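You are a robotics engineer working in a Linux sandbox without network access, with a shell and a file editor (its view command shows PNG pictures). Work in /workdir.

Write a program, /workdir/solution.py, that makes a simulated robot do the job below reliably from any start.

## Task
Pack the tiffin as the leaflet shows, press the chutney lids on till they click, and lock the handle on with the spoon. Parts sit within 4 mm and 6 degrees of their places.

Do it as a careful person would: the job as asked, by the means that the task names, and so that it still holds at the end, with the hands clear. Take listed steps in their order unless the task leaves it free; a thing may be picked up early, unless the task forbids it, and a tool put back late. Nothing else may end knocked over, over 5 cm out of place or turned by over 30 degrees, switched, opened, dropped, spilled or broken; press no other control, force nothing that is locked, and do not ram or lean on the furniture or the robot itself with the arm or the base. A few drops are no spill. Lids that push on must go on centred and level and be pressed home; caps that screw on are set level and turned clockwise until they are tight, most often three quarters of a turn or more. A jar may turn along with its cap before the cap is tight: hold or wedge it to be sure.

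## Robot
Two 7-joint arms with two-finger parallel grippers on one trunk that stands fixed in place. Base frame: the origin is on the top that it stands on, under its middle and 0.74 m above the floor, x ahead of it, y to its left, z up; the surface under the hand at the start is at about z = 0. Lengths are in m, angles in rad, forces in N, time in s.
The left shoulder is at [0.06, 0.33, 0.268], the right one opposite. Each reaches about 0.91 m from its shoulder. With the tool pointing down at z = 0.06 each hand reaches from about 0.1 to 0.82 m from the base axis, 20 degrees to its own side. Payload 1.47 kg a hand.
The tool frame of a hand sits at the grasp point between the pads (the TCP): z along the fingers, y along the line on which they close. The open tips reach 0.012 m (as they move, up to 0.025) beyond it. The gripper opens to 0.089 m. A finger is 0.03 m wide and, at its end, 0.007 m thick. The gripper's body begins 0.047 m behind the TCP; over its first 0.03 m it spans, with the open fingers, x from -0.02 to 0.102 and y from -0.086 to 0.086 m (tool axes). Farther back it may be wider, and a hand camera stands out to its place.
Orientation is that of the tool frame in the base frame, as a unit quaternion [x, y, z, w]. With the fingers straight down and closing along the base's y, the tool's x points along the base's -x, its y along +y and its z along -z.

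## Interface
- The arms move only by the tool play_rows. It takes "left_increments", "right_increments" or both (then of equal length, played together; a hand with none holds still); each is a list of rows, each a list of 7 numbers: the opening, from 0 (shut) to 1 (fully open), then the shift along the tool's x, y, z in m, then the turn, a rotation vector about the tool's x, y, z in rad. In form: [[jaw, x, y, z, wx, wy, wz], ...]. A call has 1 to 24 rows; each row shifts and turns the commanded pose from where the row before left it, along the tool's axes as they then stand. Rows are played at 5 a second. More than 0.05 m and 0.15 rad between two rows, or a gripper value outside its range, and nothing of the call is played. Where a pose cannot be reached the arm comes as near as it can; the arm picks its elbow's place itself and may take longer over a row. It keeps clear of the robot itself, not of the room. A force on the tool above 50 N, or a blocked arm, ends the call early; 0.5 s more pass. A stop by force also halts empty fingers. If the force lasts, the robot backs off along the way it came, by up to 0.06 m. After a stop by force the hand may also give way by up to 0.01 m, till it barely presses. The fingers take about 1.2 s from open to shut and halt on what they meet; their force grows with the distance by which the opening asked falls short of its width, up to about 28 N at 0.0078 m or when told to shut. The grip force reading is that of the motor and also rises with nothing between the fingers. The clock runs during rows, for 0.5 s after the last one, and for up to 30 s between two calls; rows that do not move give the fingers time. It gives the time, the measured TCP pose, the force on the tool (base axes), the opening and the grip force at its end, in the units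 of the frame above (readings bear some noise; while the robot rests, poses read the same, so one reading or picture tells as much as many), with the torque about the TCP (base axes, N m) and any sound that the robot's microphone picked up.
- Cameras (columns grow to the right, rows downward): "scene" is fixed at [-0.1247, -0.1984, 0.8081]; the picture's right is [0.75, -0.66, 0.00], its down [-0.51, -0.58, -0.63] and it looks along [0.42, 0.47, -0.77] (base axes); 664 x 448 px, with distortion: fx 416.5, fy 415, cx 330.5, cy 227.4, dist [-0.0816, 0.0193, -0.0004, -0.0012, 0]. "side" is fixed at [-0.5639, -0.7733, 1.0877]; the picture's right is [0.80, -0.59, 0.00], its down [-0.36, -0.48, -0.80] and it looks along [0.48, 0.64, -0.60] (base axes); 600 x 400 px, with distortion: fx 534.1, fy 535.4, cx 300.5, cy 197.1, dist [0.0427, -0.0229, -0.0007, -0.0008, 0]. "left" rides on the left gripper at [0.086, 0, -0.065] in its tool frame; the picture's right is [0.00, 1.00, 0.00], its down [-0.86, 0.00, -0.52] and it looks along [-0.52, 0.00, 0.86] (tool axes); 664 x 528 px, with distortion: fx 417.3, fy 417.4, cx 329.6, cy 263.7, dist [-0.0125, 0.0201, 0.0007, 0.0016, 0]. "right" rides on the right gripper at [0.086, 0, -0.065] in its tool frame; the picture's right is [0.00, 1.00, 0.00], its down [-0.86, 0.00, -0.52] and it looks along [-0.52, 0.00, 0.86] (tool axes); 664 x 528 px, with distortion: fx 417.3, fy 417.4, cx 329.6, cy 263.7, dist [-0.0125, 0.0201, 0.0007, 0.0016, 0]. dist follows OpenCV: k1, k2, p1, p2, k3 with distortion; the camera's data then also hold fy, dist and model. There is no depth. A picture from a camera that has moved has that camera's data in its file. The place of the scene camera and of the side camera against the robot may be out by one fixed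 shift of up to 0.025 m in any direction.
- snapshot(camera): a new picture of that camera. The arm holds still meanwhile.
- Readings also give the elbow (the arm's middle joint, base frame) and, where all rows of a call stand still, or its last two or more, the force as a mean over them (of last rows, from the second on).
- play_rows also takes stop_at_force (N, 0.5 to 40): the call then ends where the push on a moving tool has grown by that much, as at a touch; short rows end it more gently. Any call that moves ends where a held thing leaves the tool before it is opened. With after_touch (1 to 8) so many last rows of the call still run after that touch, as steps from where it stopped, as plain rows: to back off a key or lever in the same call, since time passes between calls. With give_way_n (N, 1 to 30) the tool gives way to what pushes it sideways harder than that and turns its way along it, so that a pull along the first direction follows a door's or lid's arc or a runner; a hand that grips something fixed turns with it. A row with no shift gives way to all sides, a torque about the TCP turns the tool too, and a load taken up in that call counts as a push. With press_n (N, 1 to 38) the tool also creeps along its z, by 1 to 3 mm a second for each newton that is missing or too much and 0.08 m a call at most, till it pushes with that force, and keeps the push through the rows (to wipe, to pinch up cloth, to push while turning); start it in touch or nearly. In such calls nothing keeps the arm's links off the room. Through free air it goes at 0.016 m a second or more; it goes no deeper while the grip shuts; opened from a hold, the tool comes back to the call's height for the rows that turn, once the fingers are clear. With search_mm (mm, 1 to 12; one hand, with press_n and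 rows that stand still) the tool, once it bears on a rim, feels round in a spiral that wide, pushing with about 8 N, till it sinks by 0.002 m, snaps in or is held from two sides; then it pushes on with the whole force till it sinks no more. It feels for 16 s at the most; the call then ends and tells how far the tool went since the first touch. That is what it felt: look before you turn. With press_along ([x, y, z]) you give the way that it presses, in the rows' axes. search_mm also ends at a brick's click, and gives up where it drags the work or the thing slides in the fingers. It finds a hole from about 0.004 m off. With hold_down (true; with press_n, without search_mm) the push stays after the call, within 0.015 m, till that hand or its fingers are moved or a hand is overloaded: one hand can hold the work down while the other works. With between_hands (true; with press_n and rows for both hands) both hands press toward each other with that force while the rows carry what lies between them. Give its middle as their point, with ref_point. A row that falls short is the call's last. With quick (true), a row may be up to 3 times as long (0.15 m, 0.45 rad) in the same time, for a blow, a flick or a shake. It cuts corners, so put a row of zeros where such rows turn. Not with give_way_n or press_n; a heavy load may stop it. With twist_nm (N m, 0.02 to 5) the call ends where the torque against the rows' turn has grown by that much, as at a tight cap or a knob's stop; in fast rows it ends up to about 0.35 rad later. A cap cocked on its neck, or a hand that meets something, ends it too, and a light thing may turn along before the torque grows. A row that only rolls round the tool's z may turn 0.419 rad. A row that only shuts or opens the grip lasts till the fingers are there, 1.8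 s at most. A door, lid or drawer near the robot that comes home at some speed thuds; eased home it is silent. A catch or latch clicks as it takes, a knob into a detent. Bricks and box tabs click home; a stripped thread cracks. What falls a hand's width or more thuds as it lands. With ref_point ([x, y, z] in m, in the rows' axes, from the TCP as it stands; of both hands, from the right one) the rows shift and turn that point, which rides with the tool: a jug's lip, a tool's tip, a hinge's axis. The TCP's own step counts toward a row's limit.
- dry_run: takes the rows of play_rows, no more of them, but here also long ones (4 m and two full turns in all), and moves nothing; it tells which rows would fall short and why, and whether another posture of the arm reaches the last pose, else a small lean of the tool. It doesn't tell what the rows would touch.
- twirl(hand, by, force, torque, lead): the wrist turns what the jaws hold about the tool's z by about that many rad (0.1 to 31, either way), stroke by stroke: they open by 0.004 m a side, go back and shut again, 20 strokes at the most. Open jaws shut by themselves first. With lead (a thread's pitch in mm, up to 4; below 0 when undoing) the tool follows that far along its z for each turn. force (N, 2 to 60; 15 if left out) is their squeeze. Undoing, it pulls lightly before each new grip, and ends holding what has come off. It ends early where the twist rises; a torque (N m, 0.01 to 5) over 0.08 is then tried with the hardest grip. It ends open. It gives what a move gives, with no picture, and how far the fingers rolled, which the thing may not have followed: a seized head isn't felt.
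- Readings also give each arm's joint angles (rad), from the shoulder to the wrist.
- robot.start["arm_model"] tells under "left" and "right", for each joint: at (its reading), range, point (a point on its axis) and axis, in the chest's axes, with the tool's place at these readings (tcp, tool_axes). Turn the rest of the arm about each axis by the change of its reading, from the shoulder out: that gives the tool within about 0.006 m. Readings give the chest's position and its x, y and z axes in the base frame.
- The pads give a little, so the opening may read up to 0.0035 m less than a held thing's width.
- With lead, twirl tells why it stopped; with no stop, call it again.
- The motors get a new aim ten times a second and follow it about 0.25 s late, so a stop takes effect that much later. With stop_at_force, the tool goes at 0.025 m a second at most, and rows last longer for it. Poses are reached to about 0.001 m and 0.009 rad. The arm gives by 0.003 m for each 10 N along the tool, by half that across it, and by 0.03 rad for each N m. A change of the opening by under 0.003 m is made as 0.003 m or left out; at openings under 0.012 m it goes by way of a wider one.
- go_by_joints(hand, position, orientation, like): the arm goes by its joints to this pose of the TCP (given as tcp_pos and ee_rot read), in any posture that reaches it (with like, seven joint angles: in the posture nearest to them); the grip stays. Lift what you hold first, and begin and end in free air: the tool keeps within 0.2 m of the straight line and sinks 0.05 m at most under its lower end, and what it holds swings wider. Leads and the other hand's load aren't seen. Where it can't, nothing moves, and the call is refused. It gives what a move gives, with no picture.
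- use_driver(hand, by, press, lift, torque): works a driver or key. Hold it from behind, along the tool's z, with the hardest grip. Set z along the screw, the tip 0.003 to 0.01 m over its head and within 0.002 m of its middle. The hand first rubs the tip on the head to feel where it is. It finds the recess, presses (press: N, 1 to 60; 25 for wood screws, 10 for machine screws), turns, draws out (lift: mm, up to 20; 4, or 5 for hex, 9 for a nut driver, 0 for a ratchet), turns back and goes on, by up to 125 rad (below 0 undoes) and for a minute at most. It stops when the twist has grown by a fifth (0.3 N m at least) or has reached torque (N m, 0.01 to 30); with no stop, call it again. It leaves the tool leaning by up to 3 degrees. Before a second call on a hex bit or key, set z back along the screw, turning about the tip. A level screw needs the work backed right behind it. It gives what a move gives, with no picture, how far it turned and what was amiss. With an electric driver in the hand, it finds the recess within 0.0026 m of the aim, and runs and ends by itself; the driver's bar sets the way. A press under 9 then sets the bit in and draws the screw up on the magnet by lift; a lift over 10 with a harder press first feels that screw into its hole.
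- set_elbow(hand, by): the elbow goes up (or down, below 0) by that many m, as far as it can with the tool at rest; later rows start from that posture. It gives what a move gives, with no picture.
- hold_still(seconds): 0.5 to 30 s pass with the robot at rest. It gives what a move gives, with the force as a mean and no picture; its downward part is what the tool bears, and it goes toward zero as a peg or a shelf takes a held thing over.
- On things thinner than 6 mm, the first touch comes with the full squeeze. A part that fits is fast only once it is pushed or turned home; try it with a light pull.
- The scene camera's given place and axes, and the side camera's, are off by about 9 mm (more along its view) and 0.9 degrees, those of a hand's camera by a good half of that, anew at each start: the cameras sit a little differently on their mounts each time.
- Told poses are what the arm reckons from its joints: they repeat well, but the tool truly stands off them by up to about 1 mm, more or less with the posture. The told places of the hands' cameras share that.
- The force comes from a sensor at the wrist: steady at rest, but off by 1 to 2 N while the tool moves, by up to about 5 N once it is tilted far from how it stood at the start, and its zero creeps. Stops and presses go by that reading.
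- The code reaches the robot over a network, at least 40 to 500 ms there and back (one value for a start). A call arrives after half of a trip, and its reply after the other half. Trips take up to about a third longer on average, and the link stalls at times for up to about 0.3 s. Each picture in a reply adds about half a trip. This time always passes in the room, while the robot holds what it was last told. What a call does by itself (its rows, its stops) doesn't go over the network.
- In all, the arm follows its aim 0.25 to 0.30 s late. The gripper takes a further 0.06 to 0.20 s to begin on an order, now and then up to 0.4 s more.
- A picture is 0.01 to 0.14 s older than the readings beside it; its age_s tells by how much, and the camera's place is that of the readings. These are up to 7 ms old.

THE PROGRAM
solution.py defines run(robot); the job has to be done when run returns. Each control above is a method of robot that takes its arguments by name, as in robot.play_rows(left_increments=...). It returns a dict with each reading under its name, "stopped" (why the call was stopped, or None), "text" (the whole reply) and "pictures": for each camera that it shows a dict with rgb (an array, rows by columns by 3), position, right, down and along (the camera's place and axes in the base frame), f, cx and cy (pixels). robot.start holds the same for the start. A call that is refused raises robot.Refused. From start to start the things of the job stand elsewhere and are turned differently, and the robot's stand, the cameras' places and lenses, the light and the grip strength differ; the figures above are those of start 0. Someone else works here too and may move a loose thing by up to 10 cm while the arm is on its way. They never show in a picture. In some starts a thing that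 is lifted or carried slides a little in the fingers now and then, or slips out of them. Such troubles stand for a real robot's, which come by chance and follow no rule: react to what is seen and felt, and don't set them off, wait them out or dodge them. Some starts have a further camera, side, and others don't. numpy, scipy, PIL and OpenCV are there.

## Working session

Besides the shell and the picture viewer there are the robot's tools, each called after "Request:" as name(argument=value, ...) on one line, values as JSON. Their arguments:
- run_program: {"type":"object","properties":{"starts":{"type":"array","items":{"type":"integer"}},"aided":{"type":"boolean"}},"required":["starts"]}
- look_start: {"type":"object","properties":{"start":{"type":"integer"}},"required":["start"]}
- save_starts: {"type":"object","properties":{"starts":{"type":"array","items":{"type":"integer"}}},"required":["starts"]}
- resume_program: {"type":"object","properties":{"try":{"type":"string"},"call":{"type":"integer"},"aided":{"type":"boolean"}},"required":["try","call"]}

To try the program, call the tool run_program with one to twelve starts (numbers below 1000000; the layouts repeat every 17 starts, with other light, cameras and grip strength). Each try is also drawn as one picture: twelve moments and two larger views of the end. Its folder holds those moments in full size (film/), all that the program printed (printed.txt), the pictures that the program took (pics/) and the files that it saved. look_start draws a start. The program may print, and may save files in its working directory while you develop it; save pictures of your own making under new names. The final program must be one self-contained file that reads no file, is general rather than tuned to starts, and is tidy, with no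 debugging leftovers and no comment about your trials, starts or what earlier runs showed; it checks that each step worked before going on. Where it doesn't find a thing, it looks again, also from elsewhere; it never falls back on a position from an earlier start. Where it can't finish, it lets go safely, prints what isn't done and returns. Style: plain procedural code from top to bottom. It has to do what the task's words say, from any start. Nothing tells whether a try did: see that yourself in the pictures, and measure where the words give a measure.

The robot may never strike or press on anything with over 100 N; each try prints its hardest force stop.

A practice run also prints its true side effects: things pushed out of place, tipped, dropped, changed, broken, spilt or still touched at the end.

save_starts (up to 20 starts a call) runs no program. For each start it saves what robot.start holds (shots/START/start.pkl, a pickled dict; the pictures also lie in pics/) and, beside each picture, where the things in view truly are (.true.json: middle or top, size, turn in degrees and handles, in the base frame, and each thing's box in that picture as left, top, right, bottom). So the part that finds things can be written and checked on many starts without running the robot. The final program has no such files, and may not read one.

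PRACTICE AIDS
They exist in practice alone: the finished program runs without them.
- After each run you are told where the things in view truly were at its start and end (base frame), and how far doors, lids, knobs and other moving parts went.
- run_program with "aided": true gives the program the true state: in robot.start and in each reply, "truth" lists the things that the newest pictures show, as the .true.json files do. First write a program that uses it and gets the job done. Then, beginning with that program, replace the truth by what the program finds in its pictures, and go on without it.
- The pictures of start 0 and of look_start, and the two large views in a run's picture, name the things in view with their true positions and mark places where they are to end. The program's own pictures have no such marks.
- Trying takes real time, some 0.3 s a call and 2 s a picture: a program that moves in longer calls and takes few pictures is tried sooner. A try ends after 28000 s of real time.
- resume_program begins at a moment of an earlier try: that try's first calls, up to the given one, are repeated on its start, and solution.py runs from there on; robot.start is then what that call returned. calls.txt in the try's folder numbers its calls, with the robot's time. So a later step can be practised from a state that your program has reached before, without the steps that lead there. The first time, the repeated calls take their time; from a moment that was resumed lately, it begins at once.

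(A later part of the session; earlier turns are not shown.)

Request:
run_program(starts=[112,113,114,115,116,117,118,119,120,121])

```text
start 112: the program ran to its end; ended at 2419 s after 1267 calls; force stops 0; side effects: none; picture: runs/083_start112/film.png
truly, at the start (base frame, m): tiffin carrier middle [0.239, 0.354, 0.09], turned -9.0 degrees; four-part tiffin tin middle [0.417, 0.699, 0.025], turned -58.0 degrees; shallow tiffin cover middle [0.402, 0.445, 0.009], turned -83.0 degrees; carrying handle middle [0.409, 0.304, 0.025], turned -3.0 degrees; locking spoon middle [0.45, 0.135, 0.019], turned -88.0 degrees; cheela roll middle [0.238, 0.209, 0.015], turned -1.0 degrees; cheela roll middle [0.239, 0.149, 0.015], turned 4.0 degrees; laddu middle [0.208, 0.09, 0.019], turned 91.0 degrees; laddu middle [0.209, 0.028, 0.019], turned 161.0 degrees; laddu middle [0.27, 0.091, 0.019], turned -129.0 degrees; laddu middle [0.271, 0.029, 0.019], turned -59.0 degrees; mint chutney pot middle [0.381, 0.157, 0.014], turned 164.0 degrees; tomato chutney pot middle [0.116, 0.022, 0.014], turned -2.0 degrees; chutney pot lid middle [0.375, 0.057, 0.005], turned -158.0 degrees; chutney pot lid middle [0.572, 0.021, 0.005], turned 169.0 degrees; tiffin leaflet middle [0.593, 0.364, 0.133], turned -90.0 degrees
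truly, at the end (base frame, m): tiffin carrier middle [0.238, 0.353, 0.09], turned -8.0 degrees; two-part tiffin tin middle [0.238, 0.354, 0.029], turned -9.0 degrees; two-part tiffin tin middle [0.239, 0.354, 0.073], turned 172.0 degrees; four-part tiffin tin middle [0.239, 0.354, 0.117], turned 172.0 degrees; shallow tiffin cover middle [0.239, 0.353, 0.145], turned 172.0 degrees; carrying handle middle [0.238, 0.353, 0.178], turned 171.0 degrees; locking spoon middle [0.253, 0.351, 0.161], turned -8.0 degrees; cheela roll middle [0.235, 0.334, 0.021], turned -9.0 degrees; cheela roll middle [0.242, 0.373, 0.021], turned -8.0 degrees; laddu middle [0.263, 0.373, 0.112], turned 179.0 degrees; laddu middle [0.213, 0.335, 0.112], turned -29.0 degrees; laddu middle [0.256, 0.329, 0.112], turned 99.0 degrees; laddu middle [0.221, 0.379, 0.112], turned -6.0 degrees; mint chutney pot middle [0.234, 0.326, 0.068], turned -114.0 degrees; tomato chutney pot middle [0.243, 0.382, 0.068], turned 66.0 degrees; chutney pot lid middle [0.234, 0.326, 0.08], turned 25.0 degrees
The tiffin is packed and locked.

start 113: the program ran to its end; ended at 2151 s after 1048 calls; force stops 0; side effects: none; picture: runs/083_start113/film.png
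truly, at the start (base frame, m): tiffin carrier middle [0.291, 0.068, 0.09], turned -93.0 degrees; two-part tiffin tin middle [0.221, 0.261, 0.025], turned -78.0 degrees; two-part tiffin tin middle [0.214, 0.446, 0.025], turned 105.0 degrees; four-part tiffin tin middle [0.455, 0.369, 0.025], turned -82.0 degrees; shallow tiffin cover middle [0.443, 0.172, 0.009], turned -94.0 degrees; carrying handle middle [0.46, -0.014, 0.025], turned 5.0 degrees; locking spoon middle [0.462, -0.219, 0.019], turned -112.0 degrees; cheela roll middle [0.29, -0.091, 0.015], turned 0.0 degrees; cheela roll middle [0.292, -0.151, 0.015], turned 5.0 degrees; laddu middle [0.263, -0.211, 0.019], turned 92.0 degrees; laddu middle [0.265, -0.273, 0.019], turned 162.0 degrees; laddu middle [0.325, -0.209, 0.019], turned -128.0 degrees; laddu middle [0.327, -0.271, 0.019], turned -58.0 degrees; mint chutney pot middle [0.254, -0.351, 0.014], turned -76.0 degrees; tomato chutney pot middle [0.625, -0.219, 0.014], turned -40.0 degrees; chutney pot lid middle [0.094, -0.163, 0.005], turned -58.0 degrees
truly, at the end (base frame, m): tiffin carrier middle [0.289, 0.068, 0.09], turned -94.0 degrees; two-part tiffin tin middle [0.29, 0.068, 0.029], turned -95.0 degrees; two-part tiffin tin middle [0.29, 0.069, 0.073], turned 86.0 degrees; four-part tiffin tin middle [0.29, 0.068, 0.117], turned 86.0 degrees; shallow tiffin cover middle [0.289, 0.068, 0.145], turned 86.0 degrees; carrying handle middle [0.289, 0.068, 0.178], turned -94.0 degrees; locking spoon middle [0.289, 0.052, 0.161], turned -94.0 degrees; cheela roll middle [0.31, 0.066, 0.021], turned 86.0 degrees; cheela roll middle [0.271, 0.07, 0.021], turned 85.0 degrees; laddu middle [0.313, 0.088, 0.112], turned -90.0 degrees; laddu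 middle [0.267, 0.046, 0.112], turned -108.0 degrees; laddu middle [0.269, 0.091, 0.112], turned 141.0 degrees; laddu middle [0.312, 0.045, 0.112], turned 97.0 degrees; mint chutney pot middle [0.261, 0.071, 0.068], turned 55.0 degrees; tomato chutney pot middle [0.319, 0.065, 0.068], turned 179.0 degrees; chutney pot lid middle [0.261, 0.071, 0.08], turned -89.0 degrees
The tiffin is packed and locked.

start 114: the program ran to its end; ended at 2157 s after 1051 calls; force stops 0; side effects: none; picture: runs/083_start114/film.png
truly, at the start (base frame, m): tiffin carrier middle [0.304, 0.165, 0.09], turned -91.0 degrees; two-part tiffin tin middle [0.207, 0.36, 0.025], turned 78.0 degrees; two-part tiffin tin middle [0.287, 0.542, 0.025], turned -75.0 degrees; four-part tiffin tin middle [0.492, 0.499, 0.025], turned 89.0 degrees; shallow tiffin cover middle [0.433, 0.331, 0.009], turned -85.0 degrees; carrying handle middle [0.464, 0.109, 0.025], turned 0.0 degrees; locking spoon middle [0.509, -0.081, 0.019], turned -90.0 degrees; cheela roll middle [0.323, -0.006, 0.015], turned -8.0 degrees; cheela roll middle [0.316, -0.066, 0.015], turned -3.0 degrees; laddu middle [0.279, -0.121, 0.019], turned 84.0 degrees; laddu middle [0.272, -0.183, 0.019], turned 154.0 degrees; laddu middle [0.341, -0.128, 0.019], turned -136.0 degrees; laddu middle [0.334, -0.19, 0.019], turned -66.0 degrees; mint chutney pot middle [0.323, 0.299, 0.014], turned -83.0 degrees; tomato chutney pot middle [0.455, -0.023, 0.014], turned 4.0 degrees; chutney pot lid middle [0.585, -0.149, 0.005], turned -102.0 degrees
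truly, at the end (base frame, m): tiffin carrier middle [0.299, 0.165, 0.09], turned -90.0 degrees; two-part tiffin tin middle [0.299, 0.165, 0.029], turned 90.0 degrees; two-part tiffin tin middle [0.298, 0.165, 0.073], turned 90.0 degrees; four-part tiffin tin middle [0.299, 0.164, 0.117], turned -90.0 degrees; shallow tiffin cover middle [0.299, 0.164, 0.145], turned 91.0 degrees; carrying handle middle [0.299, 0.165, 0.178], turned 90.0 degrees; locking spoon middle [0.299, 0.149, 0.161], turned -90.0 degrees; cheela roll middle [0.279, 0.164, 0.021], turned -90.0 degrees; cheela roll middle [0.319, 0.164, 0.021], turned 90.0 degrees; laddu middle [0.321, 0.187, 0.112], turned -147.0 degrees; laddu middle [0.278, 0.142, 0.112], turned -86.0 degrees; laddu middle [0.322, 0.142, 0.112], turned -63.0 degrees; laddu middle [0.277, 0.188, 0.112], turned -150.0 degrees; tomato chutney pot middle [0.326, 0.164, 0.068], turned 19.0 degrees; chutney pot lid middle [0.271, 0.164, 0.08], turned -46.0 degrees; chutney pot lid middle [0.326, 0.164, 0.08], turned -95.0 degrees
The tiffin is packed and locked.

start 115: the program ran to its end; ended at 2844 s after 1533 calls; force stops 0; side effects: none; picture: runs/083_start115/film.png
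truly, at the start (base frame, m): tiffin carrier middle [0.245, 0.173, 0.09], turned -171.0 degrees; two-part tiffin tin middle [0.233, 0.339, 0.025], turned -99.0 degrees; two-part tiffin tin middle [0.173, 0.522, 0.025], turned -96.0 degrees; four-part tiffin tin middle [0.422, 0.467, 0.025], turned -2.0 degrees; shallow tiffin cover middle [0.406, 0.292, 0.009], turned -98.0 degrees; carrying handle middle [0.414, 0.109, 0.025], turned 0.0 degrees; locking spoon middle [0.4, -0.085, 0.019], turned -102.0 degrees; cheela roll middle [0.249, 0.017, 0.015], turned -2.0 degrees; cheela roll middle [0.249, -0.043, 0.015], turned 3.0 degrees; laddu middle [0.218, -0.102, 0.019], turned 90.0 degrees; laddu middle [0.218, -0.164, 0.019], turned 160.0 degrees; laddu middle [0.28, -0.102, 0.019], turned -130.0 degrees; laddu middle [0.28, -0.164, 0.019], turned -60.0 degrees; mint chutney pot middle [0.578, -0.103, 0.014], turned 123.0 degrees; tomato chutney pot middle [0.135, -0.03, 0.014], turned -73.0 degrees; chutney pot lid middle [0.388, -0.241, 0.005], turned 69.0 degrees
truly, at the end (base frame, m): tiffin carrier middle [0.247, 0.176, 0.09], turned -171.0 degrees; two-part tiffin tin middle [0.248, 0.176, 0.029], turned -171.0 degrees; two-part tiffin tin middle [0.248, 0.177, 0.073], turned -171.0 degrees; four-part tiffin tin middle [0.247, 0.177, 0.117], turned -171.0 degrees; shallow tiffin cover middle [0.246, 0.177, 0.145], turned 9.0 degrees; carrying handle middle [0.249, 0.175, 0.178], turned 9.0 degrees; locking spoon middle [0.234, 0.174, 0.161], turned -171.0 degrees; cheela roll middle [0.25, 0.156, 0.021], turned -172.0 degrees; cheela roll middle [0.245, 0.196, 0.021], turned -171.0 degrees; laddu middle [0.264, 0.2, 0.112], turned -121.0 degrees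; laddu middle [0.224, 0.194, 0.112], turned 45.0 degrees; laddu middle [0.227, 0.151, 0.112], turned -138.0 degrees; laddu middle [0.273, 0.159, 0.112], turned 79.0 degrees; mint chutney pot middle [0.243, 0.203, 0.068], turned -18.0 degrees; tomato chutney pot middle [0.251, 0.147, 0.068], turned 16.0 degrees; chutney pot lid middle [0.243, 0.203, 0.08], turned 155.0 degrees
The tiffin is packed and locked.

start 116: the program ran to its end; ended at 4422 s after 2323 calls; force stops 0; side effects: none; picture: runs/083_start116/film.png
truly, at the start (base frame, m): tiffin carrier middle [0.174, 0.013, 0.09], turned -94.0 degrees; two-part tiffin tin middle [0.275, 0.213, 0.025], turned -123.0 degrees; two-part tiffin tin middle [0.262, 0.415, 0.025], turned 47.0 degrees; four-part tiffin tin middle [0.443, 0.289, 0.025], turned -93.0 degrees; shallow tiffin cover middle [0.461, 0.093, 0.009], turned -94.0 degrees; carrying handle middle [0.464, -0.041, 0.025], turned 0.0 degrees; locking spoon middle [0.503, -0.212, 0.019], turned -83.0 degrees; cheela roll middle [0.282, -0.135, 0.015], turned 2.0 degrees; cheela roll middle [0.286, -0.194, 0.015], turned 7.0 degrees; laddu middle [0.259, -0.255, 0.019], turned 94.0 degrees; laddu middle [0.263, -0.317, 0.019], turned 164.0 degrees; laddu middle [0.321, -0.251, 0.019], turned -126.0 degrees; laddu middle [0.325, -0.313, 0.019], turned -56.0 degrees; mint chutney pot middle [0.293, -0.002, 0.014], turned 115.0 degrees; tomato chutney pot middle [0.417, -0.187, 0.014], turned 112.0 degrees; chutney pot lid middle [0.582, -0.353, 0.005], turned -109.0 degrees
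truly, at the end (base frame, m): tiffin carrier middle [0.174, 0.011, 0.09], turned -92.0 degrees; two-part tiffin tin middle [0.174, 0.011, 0.029], turned -92.0 degrees; two-part tiffin tin middle [0.174, 0.011, 0.073], turned 88.0 degrees; four-part tiffin tin middle [0.174, 0.01, 0.117], turned -92.0 degrees; shallow tiffin cover middle [0.461, 0.093, 0.009], turned -94.0 degrees; carrying handle middle [0.464, -0.041, 0.025], turned 0.0 degrees; locking spoon middle [0.503, -0.212, 0.019], turned -83.0 degrees; cheela roll middle [0.193, 0.012, 0.021], turned -92.0 degrees; cheela roll middle [0.153, 0.012, 0.021], turned 88.0 degrees; laddu middle [0.15, -0.008, 0.112], turned 126.0 degrees; laddu middle [0.151, 0.035, 0.112], turned 109.0 degrees; laddu middle [0.2, 0.04, 0.112], turned 65.0 degrees; laddu middle [0.195, -0.011, 0.112], turned 61.0 degrees; tomato chutney pot middle [0.203, 0.008, 0.068], turned -175.0 degrees; chutney pot lid middle [0.147, 0.01, 0.08], turned 54.0 degrees; chutney pot lid middle [0.203, 0.008, 0.08], turned 11.0 degrees
Not in place: cover, handle, spoon, third laddu

start 117: the program ran to its end; ended at 2675 s after 1384 calls; force stops 0; side effects: none; picture: runs/083_start117/film.png
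truly, at the start (base frame, m): tiffin carrier middle [0.242, 0.298, 0.09], turned 115.0 degrees; two-part tiffin tin middle [0.169, 0.485, 0.025], turned -78.0 degrees; two-part tiffin tin middle [0.183, 0.676, 0.025], turned 37.0 degrees; four-part tiffin tin middle [0.497, 0.624, 0.025], turned -104.0 degrees; shallow tiffin cover middle [0.457, 0.405, 0.009], turned -88.0 degrees; carrying handle middle [0.46, 0.263, 0.025], turned -2.0 degrees; locking spoon middle [0.498, 0.085, 0.019], turned -84.0 degrees; cheela roll middle [0.205, 0.14, 0.015], turned 0.0 degrees; cheela roll middle [0.207, 0.08, 0.015], turned 5.0 degrees; laddu middle [0.177, 0.02, 0.019], turned 92.0 degrees; laddu middle [0.179, -0.042, 0.019], turned 162.0 degrees; laddu middle [0.239, 0.022, 0.019], turned -128.0 degrees; laddu middle [0.241, -0.04, 0.019], turned -58.0 degrees; mint chutney pot middle [0.349, 0.03, 0.014], turned 36.0 degrees; tomato chutney pot middle [0.631, 0.055, 0.014], turned -64.0 degrees; chutney pot lid middle [0.552, -0.004, 0.005], turned -5.0 degrees
truly, at the end (base frame, m): tiffin carrier middle [0.24, 0.299, 0.09], turned 115.0 degrees; two-part tiffin tin middle [0.241, 0.3, 0.029], turned -65.0 degrees; two-part tiffin tin middle [0.241, 0.299, 0.073], turned 115.0 degrees; four-part tiffin tin middle [0.241, 0.299, 0.117], turned 115.0 degrees; shallow tiffin cover middle [0.241, 0.298, 0.145], turned 115.0 degrees; carrying handle middle [0.241, 0.299, 0.178], turned -65.0 degrees; locking spoon middle [0.247, 0.284, 0.161], turned -65.0 degrees; cheela roll middle [0.261, 0.307, 0.021], turned 115.0 degrees; cheela roll middle [0.222, 0.291, 0.021], turned -65.0 degrees; laddu middle [0.229, 0.271, 0.112], turned 146.0 degrees; laddu middle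 [0.251, 0.329, 0.112], turned 168.0 degrees; laddu middle [0.271, 0.286, 0.112], turned -36.0 degrees; laddu middle [0.211, 0.311, 0.112], turned -148.0 degrees; mint chutney pot middle [0.214, 0.288, 0.068], turned 14.0 degrees; tomato chutney pot middle [0.266, 0.311, 0.068], turned 20.0 degrees; chutney pot lid middle [0.214, 0.288, 0.08], turned 25.0 degrees
The tiffin is packed and locked.

start 118: the program ran to its end; ended at 2616 s after 1219 calls; force stops 0; side effects: none; picture: runs/083_start118/film.png
truly, at the start (base frame, m): tiffin carrier middle [0.162, 0.006, 0.09], turned -75.0 degrees; two-part tiffin tin middle [0.309, 0.188, 0.025], turned -88.0 degrees; two-part tiffin tin middle [0.334, 0.352, 0.025], turned -2.0 degrees; four-part tiffin tin middle [0.503, 0.341, 0.025], turned -180.0 degrees; shallow tiffin cover middle [0.462, 0.089, 0.009], turned -88.0 degrees; carrying handle middle [0.464, -0.041, 0.025], turned 0.0 degrees; locking spoon middle [0.512, -0.225, 0.019], turned -88.0 degrees; cheela roll middle [0.309, -0.143, 0.015], turned -4.0 degrees; cheela roll middle [0.307, -0.203, 0.015], turned 1.0 degrees; laddu middle [0.274, -0.261, 0.019], turned 88.0 degrees; laddu middle [0.272, -0.323, 0.019], turned 158.0 degrees; laddu middle [0.336, -0.263, 0.019], turned -132.0 degrees; laddu middle [0.334, -0.325, 0.019], turned -62.0 degrees; mint chutney pot middle [0.61, -0.278, 0.014], turned -16.0 degrees; tomato chutney pot middle [0.165, -0.187, 0.014], turned 86.0 degrees; chutney pot lid middle [0.434, -0.174, 0.005], turned -143.0 degrees
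truly, at the end (base frame, m): tiffin carrier middle [0.157, 0.004, 0.09], turned -73.0 degrees; two-part tiffin tin middle [0.156, 0.004, 0.073], turned -73.0 degrees; two-part tiffin tin middle [0.157, 0.004, 0.029], turned -73.0 degrees; four-part tiffin tin middle [0.156, 0.004, 0.117], turned 107.0 degrees; shallow tiffin cover middle [0.156, 0.003, 0.145], turned 107.0 degrees; carrying handle middle [0.157, 0.005, 0.178], turned 107.0 degrees; locking spoon middle [0.162, -0.011, 0.161], turned -73.0 degrees; cheela roll middle [0.176, 0.009, 0.021], turned 108.0 degrees; cheela roll middle [0.137, -0.003, 0.021], turned -73.0 degrees; laddu middle [0.142, -0.024, 0.112], turned -35.0 degrees; laddu middle [0.171, 0.032, 0.112], turned 21.0 degrees; laddu middle [0.128, 0.02, 0.112], turned 148.0 degrees; laddu middle [0.184, -0.009, 0.112], turned 127.0 degrees; mint chutney pot middle [0.13, -0.006, 0.068], turned 45.0 degrees; tomato chutney pot middle [0.184, 0.012, 0.068], turned -107.0 degrees; chutney pot lid middle [0.13, -0.006, 0.08], turned 54.0 degrees
The tiffin is packed and locked.

start 119: the program ran to its end; ended at 2841 s after 1476 calls; force stops 0; side effects: none; picture: runs/083_start119/film.png
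truly, at the start (base frame, m): tiffin carrier middle [0.254, 0.364, 0.09], turned -90.0 degrees; two-part tiffin tin middle [0.098, 0.518, 0.025], turned 175.0 degrees; two-part tiffin tin middle [0.176, 0.673, 0.025], turned -169.0 degrees; four-part tiffin tin middle [0.386, 0.739, 0.025], turned 137.0 degrees; shallow tiffin cover middle [0.396, 0.47, 0.009], turned -89.0 degrees; carrying handle middle [0.411, 0.322, 0.025], turned -2.0 degrees; locking spoon middle [0.45, 0.132, 0.019], turned -87.0 degrees; cheela roll middle [0.236, 0.238, 0.015], turned -4.0 degrees; cheela roll middle [0.234, 0.178, 0.015], turned 1.0 degrees; laddu middle [0.2, 0.121, 0.019], turned 88.0 degrees; laddu middle [0.197, 0.059, 0.019], turned 158.0 degrees; laddu middle [0.262, 0.118, 0.019], turned -132.0 degrees; laddu middle [0.259, 0.056, 0.019], turned -62.0 degrees; mint chutney pot middle [0.124, -0.072, 0.014], turned -138.0 degrees; tomato chutney pot middle [0.381, 0.17, 0.014], turned 24.0 degrees; chutney pot lid middle [0.628, 0.04, 0.005], turned 91.0 degrees
truly, at the end (base frame, m): tiffin carrier middle [0.259, 0.363, 0.09], turned -83.0 degrees; two-part tiffin tin middle [0.258, 0.364, 0.029], turned 97.0 degrees; two-part tiffin tin middle [0.259, 0.363, 0.073], turned -83.0 degrees; four-part tiffin tin middle [0.258, 0.364, 0.117], turned -82.0 degrees; shallow tiffin cover middle [0.258, 0.364, 0.145], turned 97.0 degrees; carrying handle middle [0.258, 0.364, 0.178], turned -83.0 degrees; locking spoon middle [0.26, 0.349, 0.161], turned -82.0 degrees; cheela roll middle [0.237, 0.359, 0.021], turned -82.0 degrees; cheela roll middle [0.277, 0.366, 0.021], turned 97.0 degrees; laddu middle [0.235, 0.385, 0.112], turned 119.0 degrees; laddu middle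 [0.24, 0.339, 0.112], turned 22.0 degrees; laddu middle [0.283, 0.343, 0.112], turned -55.0 degrees; laddu middle [0.275, 0.385, 0.112], turned -106.0 degrees; mint chutney pot middle [0.231, 0.359, 0.068], turned -144.0 degrees; tomato chutney pot middle [0.286, 0.367, 0.068], turned -150.0 degrees; chutney pot lid middle [0.231, 0.359, 0.08], turned -67.0 degrees
The tiffin is packed and locked.

start 120: the program ran to its end; ended at 1454 s after 685 calls; force stops 0; side effects: none; picture: runs/083_start120/film.png
truly, at the start (base frame, m): tiffin carrier middle [0.249, 0.307, 0.09], turned -83.0 degrees; two-part tiffin tin middle [0.196, 0.485, 0.025], turned 16.0 degrees; two-part tiffin tin middle [0.236, 0.679, 0.025], turned -130.0 degrees; four-part tiffin tin middle [0.459, 0.607, 0.025], turned -98.0 degrees; shallow tiffin cover middle [0.435, 0.398, 0.009], turned -108.0 degrees; carrying handle middle [0.441, 0.238, 0.025], turned 4.0 degrees; locking spoon middle [0.433, 0.0, 0.019], turned -89.0 degrees; cheela roll middle [0.236, 0.155, 0.015], turned -23.0 degrees; cheela roll middle [0.215, 0.099, 0.015], turned -18.0 degrees; laddu middle [0.165, 0.054, 0.019], turned 69.0 degrees; laddu middle [0.143, -0.004, 0.019], turned 139.0 degrees; laddu middle [0.223, 0.032, 0.019], turned -151.0 degrees; laddu middle [0.201, -0.026, 0.019], turned -81.0 degrees; mint chutney pot middle [0.555, 0.045, 0.014], turned -1.0 degrees; tomato chutney pot middle [0.495, -0.065, 0.014], turned 173.0 degrees; chutney pot lid middle [0.36, -0.053, 0.005], turned -92.0 degrees
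truly, at the end (base frame, m): tiffin carrier middle [0.249, 0.306, 0.09], turned -81.0 degrees; two-part tiffin tin middle [0.25, 0.307, 0.029], turned -82.0 degrees; two-part tiffin tin middle [0.25, 0.307, 0.073], turned -81.0 degrees; four-part tiffin tin middle [0.459, 0.607, 0.025], turned -98.0 degrees; shallow tiffin cover middle [0.435, 0.398, 0.009], turned -108.0 degrees; carrying handle middle [0.441, 0.238, 0.025], turned 4.0 degrees; locking spoon middle [0.433, 0.0, 0.019], turned -89.0 degrees; cheela roll middle [0.27, 0.311, 0.021], turned -81.0 degrees; cheela roll middle [0.23, 0.304, 0.021], turned 99.0 degrees; laddu middle [0.165, 0.054, 0.019], turned 69.0 degrees; laddu middle [0.143, -0.004, 0.019], turned 139.0 degrees; laddu middle [0.223, 0.032, 0.019], turned -151.0 degrees; laddu middle [0.201, -0.026, 0.019], turned -81.0 degrees; mint chutney pot middle [0.555, 0.045, 0.014], turned -1.0 degrees; tomato chutney pot middle [0.277, 0.311, 0.068], turned 32.0 degrees; chutney pot lid middle [0.36, -0.053, 0.005], turned -92.0 degrees
Not in place: green pot, red lid, green lid, upper tin, first laddu, second laddu, third laddu, fourth laddu, cover, handle, spoon

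start 121: the program ran to its end; ended at 2341 s after 1242 calls; force stops 0; side effects: none; picture: runs/083_start121/film.png
truly, at the start (base frame, m): tiffin carrier middle [0.257, 0.213, 0.09], turned 25.0 degrees; two-part tiffin tin middle [0.208, 0.401, 0.025], turned 80.0 degrees; two-part tiffin tin middle [0.222, 0.595, 0.025], turned 169.0 degrees; four-part tiffin tin middle [0.463, 0.555, 0.025], turned 17.0 degrees; shallow tiffin cover middle [0.449, 0.304, 0.009], turned -70.0 degrees; carrying handle middle [0.464, 0.159, 0.025], turned 0.0 degrees; locking spoon middle [0.446, -0.107, 0.019], turned -83.0 degrees; cheela roll middle [0.284, 0.056, 0.015], turned -2.0 degrees; cheela roll middle [0.284, -0.004, 0.015], turned 3.0 degrees; laddu middle [0.253, -0.063, 0.019], turned 90.0 degrees; laddu middle [0.253, -0.125, 0.019], turned 160.0 degrees; laddu middle [0.315, -0.063, 0.019], turned -130.0 degrees; laddu middle [0.315, -0.125, 0.019], turned -60.0 degrees; mint chutney pot middle [0.076, 0.159, 0.014], turned -172.0 degrees; tomato chutney pot middle [0.585, -0.074, 0.014], turned 130.0 degrees; chutney pot lid middle [0.618, -0.163, 0.005], turned 76.0 degrees
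truly, at the end (base frame, m): tiffin carrier middle [0.296, 0.252, 0.09], turned 27.0 degrees; two-part tiffin tin middle [0.296, 0.252, 0.029], turned 27.0 degrees; two-part tiffin tin middle [0.296, 0.252, 0.073], turned -153.0 degrees; four-part tiffin tin middle [0.296, 0.251, 0.117], turned 27.0 degrees; shallow tiffin cover middle [0.296, 0.252, 0.145], turned -152.0 degrees; carrying handle middle [0.297, 0.252, 0.178], turned -153.0 degrees; locking spoon middle [0.31, 0.258, 0.161], turned 27.0 degrees; cheela roll middle [0.306, 0.234, 0.021], turned 27.0 degrees; cheela roll middle [0.287, 0.269, 0.021], turned 26.0 degrees; laddu middle [0.326, 0.242, 0.112], turned 170.0 degrees; laddu middle [0.269, 0.261, 0.112], turned 95.0 degrees; laddu middle [0.307, 0.282, 0.112], turned 75.0 degrees; laddu middle [0.286, 0.221, 0.112], turned -56.0 degrees; mint chutney pot middle [0.309, 0.225, 0.068], turned -39.0 degrees; tomato chutney pot middle [0.282, 0.275, 0.068], turned -143.0 degrees; chutney pot lid middle [0.309, 0.225, 0.08], turned -137.0 degrees
The tiffin is packed and locked.
```

View /workdir/runs/083_start120/film.png

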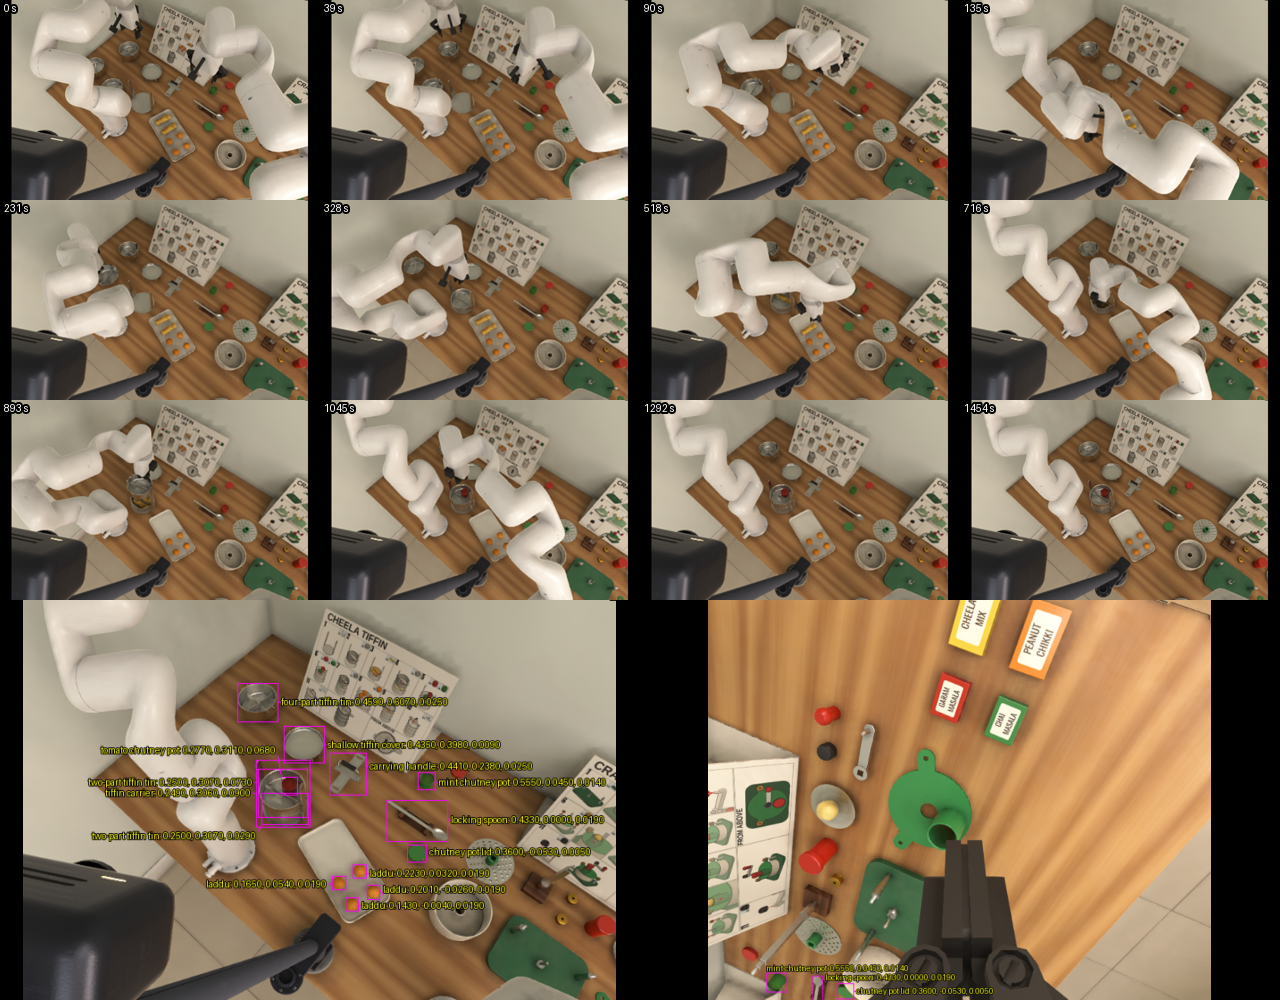

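```bash
cd /workdir; ls runs/083_start120 runs/083_start120/pics | head -30; ls runs/083_start120/pics | wc -l; tail -150 runs/083_start120/calls.txt | cut -c1-200
```

```text
runs/083_start120:
calls.txt
film
film.png
pics
printed.txt
solution.py

runs/083_start120/pics:
000_left.json
000_left.png
000_right.json
000_right.png
000_scene.json
000_scene.png
000_side.json
000_side.png
003_left.json
003_left.png
007_left.json
007_left.png
010_left.json
010_left.png
014_left.json
014_left.png
017_left.json
017_left.png
021_left.json
021_left.png
024_right.json
236
534 1120.5 s go_by_joints
535 1123.3 s go_by_joints
536 1126.0 s go_by_joints
537 1128.5 s go_by_joints
538 1129.7 s hold_still
539 1129.9 s snapshot
540 1133.2 s go_by_joints
541 1136.4 s go_by_joints
542 1138.6 s go_by_joints
543 1139.8 s hold_still
544 1140.0 s snapshot
545 1142.5 s go_by_joints
546 1145.2 s go_by_joints
547 1147.9 s go_by_joints
548 1151.1 s go_by_joints
549 1152.2 s hold_still
550 1152.4 s snapshot
551 1156.9 s go_by_joints
552 1158.1 s hold_still
553 1158.3 s snapshot
554 1163.9 s go_by_joints
555 1167.3 s go_by_joints
556 1170.5 s go_by_joints
557 1175.7 s go_by_joints
558 1178.2 s go_by_joints
559 1179.3 s hold_still
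560 1179.5 s snapshot
561 1180.8 s go_by_joints
562 1182.8 s go_by_joints
563 1185.1 s go_by_joints
564 1188.4 s go_by_joints
565 1189.9 s go_by_joints
566 1191.0 s hold_still
567 1191.2 s snapshot
568 1193.8 s go_by_joints
569 1196.7 s go_by_joints
570 1199.5 s go_by_joints
571 1202.7 s go_by_joints
572 1204.1 s hold_still
573 1204.3 s snapshot
574 1208.8 s go_by_joints
575 1210.0 s hold_still
576 1210.2 s snapshot
577 1215.8 s go_by_joints
578 1218.1 s go_by_joints
579 1220.4 s go_by_joints
580 1223.2 s go_by_joints
581 1225.2 s go_by_joints
582 1226.3 s hold_still
583 1226.5 s snapshot
584 1232.7 s go_by_joints
585 1234.0 s go_by_joints
586 1235.1 s hold_still
587 1235.3 s snapshot
588 1238.1 s go_by_joints
589 1240.7 s go_by_joints
590 1244.2 s go_by_joints
591 1247.4 s go_by_joints
592 1248.6 s hold_still
593 1248.8 s snapshot
594 1253.3 s go_by_joints
595 1254.5 s hold_still
596 1254.6 s snapshot
597 1260.5 s go_by_joints
598 1263.9 s go_by_joints
599 1267.1 s go_by_joints
600 1270.2 s go_by_joints
601 1273.3 s go_by_joints
602 1274.5 s go_by_joints
603 1275.6 s hold_still
604 1275.8 s snapshot
605 1280.8 s go_by_joints
606 1282.8 s go_by_joints
607 1284.0 s hold_still
608 1284.1 s snapshot
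609 1286.8 s go_by_joints
610 1289.5 s go_by_joints
611 1292.2 s go_by_joints
612 1295.4 s go_by_joints
613 1296.5 s hold_still
614 1296.7 s snapshot
615 1301.2 s go_by_joints
616 1302.4 s hold_still
617 1302.6 s snapshot
618 1308.0 s go_by_joints
619 1310.6 s go_by_joints
620 1313.3 s go_by_joints
621 1315.2 s go_by_joints
622 1316.4 s hold_still
623 1316.6 s snapshot
624 1319.4 s go_by_joints
625 1322.8 s go_by_joints
626 1325.9 s go_by_joints
627 1328.1 s go_by_joints
628 1329.3 s hold_still
629 1329.5 s snapshot
630 1331.8 s go_by_joints
631 1335.2 s go_by_joints
632 1337.9 s go_by_joints
633 1341.1 s go_by_joints
634 1342.3 s hold_still
635 1342.4 s snapshot
636 1347.0 s go_by_joints
637 1348.1 s hold_still
638 1348.3 s snapshot
639 1350.7 s go_by_joints
640 1352.3 s play_rows
641 1353.9 s go_by_joints
642 1357.1 s go_by_joints
643 1360.4 s go_by_joints
644 1362.7 s go_by_joints
645 1366.6 s go_by_joints
646 1369.2 s go_by_joints
647 1373.4 s go_by_joints
648 1376.4 s go_by_joints
649 1379.3 s go_by_joints
650 1380.4 s hold_still
651 1380.6 s snapshot
652 1386.0 s go_by_joints
653 1387.2 s go_by_joints
654 1388.3 s hold_still
655 1388.5 s snapshot
656 1392.8 s go_by_joints
657 1396.3 s go_by_joints
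658 1399.4 s go_by_joints
659 1400.6 s hold_still
660 1400.8 s snapshot
661 1405.3 s go_by_joints
662 1406.5 s hold_still
663 1406.7 s snapshot
664 1412.4 s go_by_joints
665 1414.9 s go_by_joints
666 1418.1 s go_by_joints
667 1420.3 s go_by_joints
668 1421.5 s hold_still
669 1421.6 s snapshot
670 1427.0 s go_by_joints
671 1429.0 s go_by_joints
672 1430.2 s hold_still
673 1430.3 s snapshot
674 1433.7 s go_by_joints
675 1436.7 s go_by_joints
676 1439.5 s go_by_joints
677 1442.7 s go_by_joints
678 1443.8 s hold_still
679 1444.0 s snapshot
680 1448.5 s go_by_joints
681 1449.7 s hold_still
682 1449.9 s snapshot
683 1454.3 s go_by_joints
```

```bash
cd /workdir; sed -n 440,540p runs/083_start120/calls.txt | awk '{printf "%s:%s:%s  ",$1,$2,$4} END{print ""}'; ls runs/083_start120/pics | grep png | tr '\n' ' '; cat src/dbg.py; cat dev/build.py; ls dev
```

```text
440:920.2:play_rows  441:921.6:play_rows  442:925.9:play_rows  443:927.0:hold_still  444:927.2:snapshot  445:929.1:play_rows  446:934.6:play_rows  447:936.9:play_rows  448:937.8:play_rows  449:940.4:go_by_joints  450:941.5:hold_still  451:941.7:snapshot  452:946.2:go_by_joints  453:947.4:hold_still  454:947.6:snapshot  455:950.4:play_rows  456:951.4:go_by_joints  457:951.6:dry_run  458:956.0:go_by_joints  459:956.1:dry_run  460:961.6:play_rows  461:962.9:play_rows  462:964.1:hold_still  463:964.3:snapshot  464:966.0:play_rows  465:969.5:play_rows  466:971.0:play_rows  467:973.0:play_rows  468:974.0:play_rows  469:975.2:hold_still  470:975.4:snapshot  471:981.0:play_rows  472:984.3:play_rows  473:988.7:go_by_joints  474:989.6:play_rows  475:990.8:hold_still  476:991.0:snapshot  477:992.1:play_rows  478:996.3:play_rows  479:997.5:hold_still  480:997.7:snapshot  481:998.8:play_rows  482:1001.5:play_rows  483:1002.4:play_rows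  484:1003.3:play_rows  485:1008.0:play_rows  486:1009.5:play_rows  487:1015.0:play_rows  488:1016.3:play_rows  489:1017.4:go_by_joints  490:1018.5:hold_still  491:1018.7:snapshot  492:1023.2:go_by_joints  493:1024.4:hold_still  494:1024.6:snapshot  495:1036.1:go_by_joints  496:1039.2:go_by_joints  497:1041.5:go_by_joints  498:1044.6:go_by_joints  499:1045.8:hold_still  500:1046.0:snapshot  501:1050.7:go_by_joints  502:1052.8:go_by_joints  503:1053.9:hold_still  504:1054.1:snapshot  505:1056.5:go_by_joints  506:1060.0:go_by_joints  507:1062.7:go_by_joints  508:1065.9:go_by_joints  509:1067.0:hold_still  510:1067.2:snapshot  511:1071.7:go_by_joints  512:1072.9:hold_still  513:1073.1:snapshot  514:1078.3:go_by_joints  515:1081.6:go_by_joints  516:1084.0:go_by_joints  517:1087.0:go_by_joints  518:1088.2:hold_still  519:1088.3:snapshot  520:1091.1:go_by_joints  521:1093.5:go_by_joints  522:1095.4:go_by_joints  523:1096.6:hold_still  524:1096.8:snapshot  525:1099.4:go_by_joints  526:1102.0:go_by_joints  527:1104.7:go_by_joints  528:1107.9:go_by_joints  529:1109.1:hold_still  530:1109.2:snapshot  531:1113.8:go_by_joints  532:1115.0:hold_still  533:1115.1:snapshot  534:1120.5:go_by_joints  535:1123.3:go_by_joints  536:1126.0:go_by_joints  537:1128.5:go_by_joints  538:1129.7:hold_still  539:1129.9:snapshot  540:1133.2:go_by_joints  
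000_left.png 000_right.png 000_scene.png 000_side.png 003_left.png 007_left.png 010_left.png 014_left.png 017_left.png 021_left.png 024_right.png 028_right.png 031_right.png 035_right.png 038_right.png 042_right.png 049_left.png 053_left.png 057_left.png 060_left.png 064_left.png 068_left.png 072_left.png 075_left.png 079_left.png 086_right.png 090_right.png 093_right.png 097_right.png 100_right.png 104_right.png 108_right.png 111_right.png 115_right.png 123_left.png 126_left.png 137_left.png 144_left.png 151_left.png 176_left.png 183_left.png 187_left.png 193_right.png 198_right.png 212_right.png 219_right.png 227_right.png 232_right.png 245_right.png 251_right.png 257_left.png 260_left.png 277_left.png 280_left.png 294_left.png 301_left.png 309_left.png 314_left.png 327_left.png 330_left.png 340_right.png 346_right.png 375_right.png 382_right.png 408_right.png 413_right.png 441_right.png 445_right.png 450_left.png 453_left.png 463_left.png 470_left.png 476_left.png 494_left.png 502_left.png 505_left.png 514_left.png 521_left.png 528_left.png 532_left.png 543_left.png 546_left.png 553_right.png 557_right.png 563_left.png 566_left.png 572_right.png 577_right.png 584_left.png 587_left.png 593_right.png 598_right.png 604_left.png 607_left.png 615_right.png 622_right.png 628_left.png 631_left.png 639_right.png 643_right.png 649_left.png 652_left.png 660_right.png 664_right.png 671_left.png 674_left.png 680_right.png 686_right.png 692_left.png 695_left.png 711_right.png 715_right.png 720_left.png 723_left.png 729_right.png 733_right.png 740_left.png 743_left.png 

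import pickle,time
np.set_printoptions(precision=4,suppress=True,linewidth=200)
def note(*a,level=1):
    t=state['now'].get('time_s',0) if 'now' in state else 0
    if level<0 or state.get('offline'):print(f'[{t:.0f}]',*a)
    if not state.get('offline'):
        with open('log.txt','a') as f:print(f'[{t:.1f}]',['!','',' '][max(level,0)],*a,file=f)
def keep(raw,reply,hand,tag=''):
    n=state['count']=state.get('count',-1)+1
    state['truth']=reply.get('truth')
    pickle.dump(dict(raw=raw,truth=reply.get('truth'),hand=hand,opening=opening_now(hand),tool=tool_now(hand),aim=state['aim'][hand],joints={h:joints_now(h) for h in HANDS},tag=tag,mount=state['mount'],bias=state['bias'],balance=state['balance'],room=state.get('room'),parts={n:{k:v for k,v in q.items() if k!='form'} for n,q in state.get('parts',{}).items()},calls=state.get('calls'),jaw=state.get('jaw'),parked=state.get('parked'),aims=state['aim']),open(f'p{n:03d}.pkl','wb'))
    note('picture',n,hand,tag,level=2)
KNOWN=('every row','time_s','left_','right_','chest','head pan','left joints allow','right joints allow')
def odd_lines(name,reply):
    state['calls']=state.get('calls',0)+1
    state['truth']=reply.get('truth') or state.get('truth')
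    for o in reply.get('truth') or []:
        if o['name'].startswith(('tiffin carrier','mint','tomato')):
            c=np.array(o['centre']);k=state.setdefault('last',{});d=c-k.setdefault(o['name'],c)
            if np.abs(d).max()>0.0015:
                k[o['name']]=c
                if abs(d[2])<0.002 and c[2]<0.1:note('SHOVED',o['name'],(d*1000).round(),name)
    for l in reply.get('text','').splitlines():
        if l.strip() and not l.startswith(KNOWN) and name!='snapshot':note('said',name,l[:300])
TRUE_NAME={'carrier':'tiffin carrier','two-part tin':'two-part','four-part tin':'four-part','cover':'shallow','handle':'carrying','spoon':'locking','roll':'cheela roll','laddu':'laddu','lid':'chutney pot lid'}
def truth_of(part,pose):
    n=TRUE_NAME.get(part['kind']) or {'red':'tomato','green':'mint'}[part['tint']]
    T=[o for o in state.get('truth') or [] if o['name'].startswith(n)]
    return min(T,key=lambda o:np.linalg.norm(np.array(o['centre'])-moved(pose,(0,0,o['size'][2]/2))),default=None)
def off_truth(part,pose):
    o=truth_of(part,pose)
    if o is None:return None
    per=part['form']['period']/DEG
    d=(moved(inverse(pose),o['centre'])-(0,0,o['size'][2]/2))*1000
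    if abs(d).max()>45 and part['name']=='red lid':return None
    return f"{d.round(1)} y{((o['yaw']-yaw_of(pose)/DEG+per/2)%per-per/2) if per else 0:.1f} t{o['tilt']}/{tilt_of(pose)/DEG:.0f}"
def true_in_carrier(part):
    c=state['parts']['carrier'];o=truth_of(c,c['pose'])
    if o is None:return None
    if part['name']=='red lid' and part['packed']:part=state['parts']['red pot']
    y=yaw_of(c['pose'])/DEG;T=at(*o['centre'][:2],0,(y+(o['yaw']-y+90)%180-90)*DEG);q=part;P=np.eye(4)
    while q is not c:P=q['place']@P;q=state['parts'][q['host']]
    return off_truth(part,T@P)
def restore(robot,f):
    d=pickle.loads(f) if isinstance(f,bytes) else pickle.load(open(f,'rb'))
    state.update({"robot": robot, "now": dict(robot.start), "refused": [], "at work": d['hand'], "measured by": d['hand'], "mount": d['mount'], "bias": d.get('bias') or dict.fromkeys(HANDS,np.zeros(2)), "balance": d['balance'],"jaw": {h:v*(FULL_OPEN if max(d['jaw'].values())>0.09 else 1) for h,v in d['jaw'].items()}, "heard": [], "chance": np.random.default_rng(0),'aim':d['aims'],'room':d['room'],'parked':d['parked'],'truth':d['truth'],'calls':d['calls'],'parts':{n:dict({'fast':q.get('clicked') or q.get('home') or q['kind']!='lid','lost':False,'tries':0,'misses':0},**{k:v for k,v in q.items() if k!='play'},form=SHAPES[q['kind']]) for n,q in d['parts'].items()}})
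    state['room']['free']=np.float32(ndimage.distance_transform_edt(state['room']['bare']) * ROOM_STEP)
def final_check():
    T=(call('snapshot',camera='scene').get('truth') or [])
    state['truth']=T;c=state['parts']['carrier'];o=truth_of(c,c['pose'])
    if o is None:return
    y=yaw_of(c['pose'])/DEG;C=at(*o['centre'][:2],0,(y+(o['yaw']-y+90)%180-90)*DEG);out=[]
    for part in list(state['parts'].values())[1:]:
        q=part;P=np.eye(4)
        while q is not c:P=q['place']@P;q=state['parts'][q['host']]
        o=truth_of(part,C@P)
        if o is None or part['name']=='red lid':continue
        d=(moved(inverse(C@P),o['centre'])-(0,0,o['size'][2]/2))*1000;per=part['form']['period']/DEG
        w=((o['yaw']-yaw_of(C)/DEG+90)%180-90) if per else 0
        out.append(f"{part['name'].split()[-1][:3]}{np.linalg.norm(d):.1f}"+(f"/y{w:.0f}" if abs(w)>2.5 else '')+(f"/t{o['tilt']}" if o['tilt']>2 else ''))
    print('END',' '.join(out))
def summary():
    final_check()
    L=open('log.txt').read()
    print({k:L.count(k) for k in ('refused','FAILED','search','leant','left the tool','fall short','thud','SHOVED','lowered',' plan ') if k in L})
if 'run' in globals():
    real_run=run
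    def run(robot):
        try:real_run(robot)
        except StopIteration:pass
        summary()
import sys,glob,re
# usage: build.py [final] [extra files...]
final='final' in sys.argv
mods=sorted(glob.glob('/workdir/src/m*.py'))
txt=''.join(open(m).read() for m in mods)
if final:
    txt=''.join(l for l in txt.splitlines(True) if not l.rstrip().endswith('#DBG')).replace('.Refused as refusal:','.Refused:')
else:
    txt+=open('/workdir/src/dbg.py').read()
    for a in sys.argv[1:]:
        if a.endswith('.pkl'):
            import pickle,zlib
            d=pickle.load(open(a,'rb'));d.pop('raw');print('resume at call',d['calls'],d['tag']);txt+='import zlib\nSAVED=zlib.decompress(%r)\n'%zlib.compress(pickle.dumps(d))
        else: txt+=open(a).read()
open('/workdir/solution.py','w').write(txt)
print(len(txt.splitlines()),'lines')
build.py
calx.py
ed.py
fake.py
gridf.py
judge.py
lay.py
lg.sh
lint.py
mont.py
off.py
prof.py
r_pano.py
r_survey.py
rooms.pkl
t_87.py
t_93.py
t_93b.py
t_after.py
t_fp.py
t_hold.py
t_insp.py
t_lad.py
t_lad2.py
t_lad3.py
t_lad4.py
t_lay.py
t_leaf.py
t_map2.py
t_moved.py
t_moved2.py
t_nest.py
t_ref.py
t_roll.py
t_roll2.py
t_seat.py
t_slide.py
t_top.py
x.py
x2.py
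x_93.py
x_98.py
x_aim.py
x_all.py
x_all2.py
x_base.py
x_corner.py
x_drop.py
x_kin.py
x_lad.py
x_roll.py
x_safe.py
x_self.py
x_wrap.py
```

```bash
cd /workdir; cat runs/083_start120/pics/003_left.json | head -c 1200; echo; head -c 600 runs/083_start120/calls.txt; cat dev/x_98.py
```

```text
{"position": [0.3225, 0.5006, 0.3601], "right": [0.0736, 0.9973, 0.0017], "down": [0.8513, -0.0636, 0.5209], "along": [0.5196, -0.0369, -0.8536], "f": 417.3, "cx": 329.6, "cy": 263.7, "fy": 417.4, "dist": [-0.0125, 0.0201, 0.0007, 0.0016, 0], "model": "radial", "age_s": 0.045}
1 1.0 s go_by_joints
2 2.1 s hold_still
3 2.3 s snapshot
4 4.6 s go_by_joints
5 5.8 s hold_still
6 6.0 s snapshot
7 8.1 s go_by_joints
8 9.3 s hold_still
9 9.4 s snapshot
10 11.8 s go_by_joints
11 12.9 s hold_still
12 13.1 s snapshot
13 15.3 s go_by_joints
14 16.4 s hold_still
15 16.6 s snapshot
16 18.8 s go_by_joints
17 20.0 s hold_still
18 20.1 s snapshot
19 21.7 s go_by_joints
20 22.8 s hold_still
21 23.0 s snapshot
22 25.2 s go_by_joints
23 26.4 s hold_still
24 26.6 s snapshot
25 28.8 s go_by_joints
26 29.9 s hold_still
27 30.1 s snapshot
28 32.3 s go_by_joints
29 33.4 s hold_still
30 33.6
def run(robot):
    restore(robot,SAVED);state['at work']='left';state['jaw']['left']=.016;state['aim']={h:tool_now(h) for h in HANDS};state['calls']=0
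    for p in state['parts'].values():p['stood']=None
    t=state['parts']['upper tin'];t['stood']=at(.4223,.4655,0,-2*DEG)
    print(check_on(t),is_stuck(t),t['pose'][:3,3])
    print(pack(t))
```

```bash
cd /workdir; cat dev/mont.py; python3 - <<'EOF'
import glob,os
d='runs/083_start120'
sn=[l.split() for l in open(d+'/calls.txt') if 'snapshot' in l]
ps=sorted(p for p in glob.glob(d+'/pics/*.png') if '/000_' not in p)
print(len(sn),len(ps))
print(' '.join(f"{s[0]}@{float(s[1]):.0f}={os.path.basename(p)[:-4]}" for s,p in zip(sn,ps)))
EOF
```

```text
import pickle,cv2,numpy as np,sys,os
d=sys.argv[1];N=[n for n in sys.argv[2:] if os.path.exists(f'{d}/{n}.pkl')]
def L(n):
    im=pickle.load(open(f'{d}/{n}.pkl','rb'))['rgb'][::-1,::-1,::-1].copy();cv2.putText(im,n,(5,520),0,0.7,(255,0,255),2);return im
I=[L(n) for n in N]
while len(I)%3:I.append(I[0]*0)
cv2.imwrite('/workdir/pics/b.png',np.vstack([np.hstack(I[i:i+3]) for i in range(0,len(I),3)]))
114 114
3@2=003_left 6@6=007_left 9@9=010_left 12@13=014_left 15@17=017_left 18@20=021_left 21@23=024_right 24@27=028_right 27@30=031_right 30@34=035_right 33@37=038_right 36@41=042_right 41@53=049_left 44@60=053_left 47@64=057_left 50@69=060_left 53@73=064_left 56@77=068_left 59@83=072_left 62@87=075_left 65@92=079_left 70@105=086_right 73@113=090_right 76@116=093_right 79@121=097_right 82@125=100_right 85@129=104_right 88@137=108_right 91@141=111_right 94@145=115_right 100@188=123_left 103@194=126_left 112@215=137_left 119@225=144_left 125@240=151_left 146@308=176_left 152@324=183_left 155@329=187_left 161@344=193_right 165@352=198_right 178@373=212_right 185@383=219_right 192@398=227_right 197@407=232_right 209@429=245_right 214@439=251_right 220@452=257_left 223@458=260_left 238@498=277_left 241@504=280_left 254@526=294_left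 261@536=301_left 268@551=309_left 273@560=314_left 285@583=327_left 288@588=330_left 297@610=340_right 303@622=346_right 331@676=375_right 337@687=382_right 362@737=408_right 367@749=413_right 393@802=441_right 397@810=445_right 402@821=450_left 405@827=453_left 414@847=463_left 421@858=470_left 427@873=476_left 444@927=494_left 451@942=502_left 454@948=505_left 463@964=514_left 470@975=521_left 476@991=528_left 480@998=532_left 491@1019=543_left 494@1025=546_left 500@1046=553_right 504@1054=557_right 510@1067=563_left 513@1073=566_left 519@1088=572_right 524@1097=577_right 530@1109=584_left 533@1115=587_left 539@1130=593_right 544@1140=598_right 550@1152=604_left 553@1158=607_left 560@1180=615_right 567@1191=622_right 573@1204=628_left 576@1210=631_left 583@1226=639_right 587@1235=643_right 593@1249=649_left 596@1255=652_left 604@1276=660_right 608@1284=664_right 614@1297=671_left 617@1303=674_left 623@1317=680_right 629@1330=686_right 635@1342=692_left 638@1348=695_left 651@1381=711_right 655@1388=715_right 660@1401=720_left 663@1407=723_left 669@1422=729_right 673@1430=733_right 679@1444=740_left 682@1450=743_left
```

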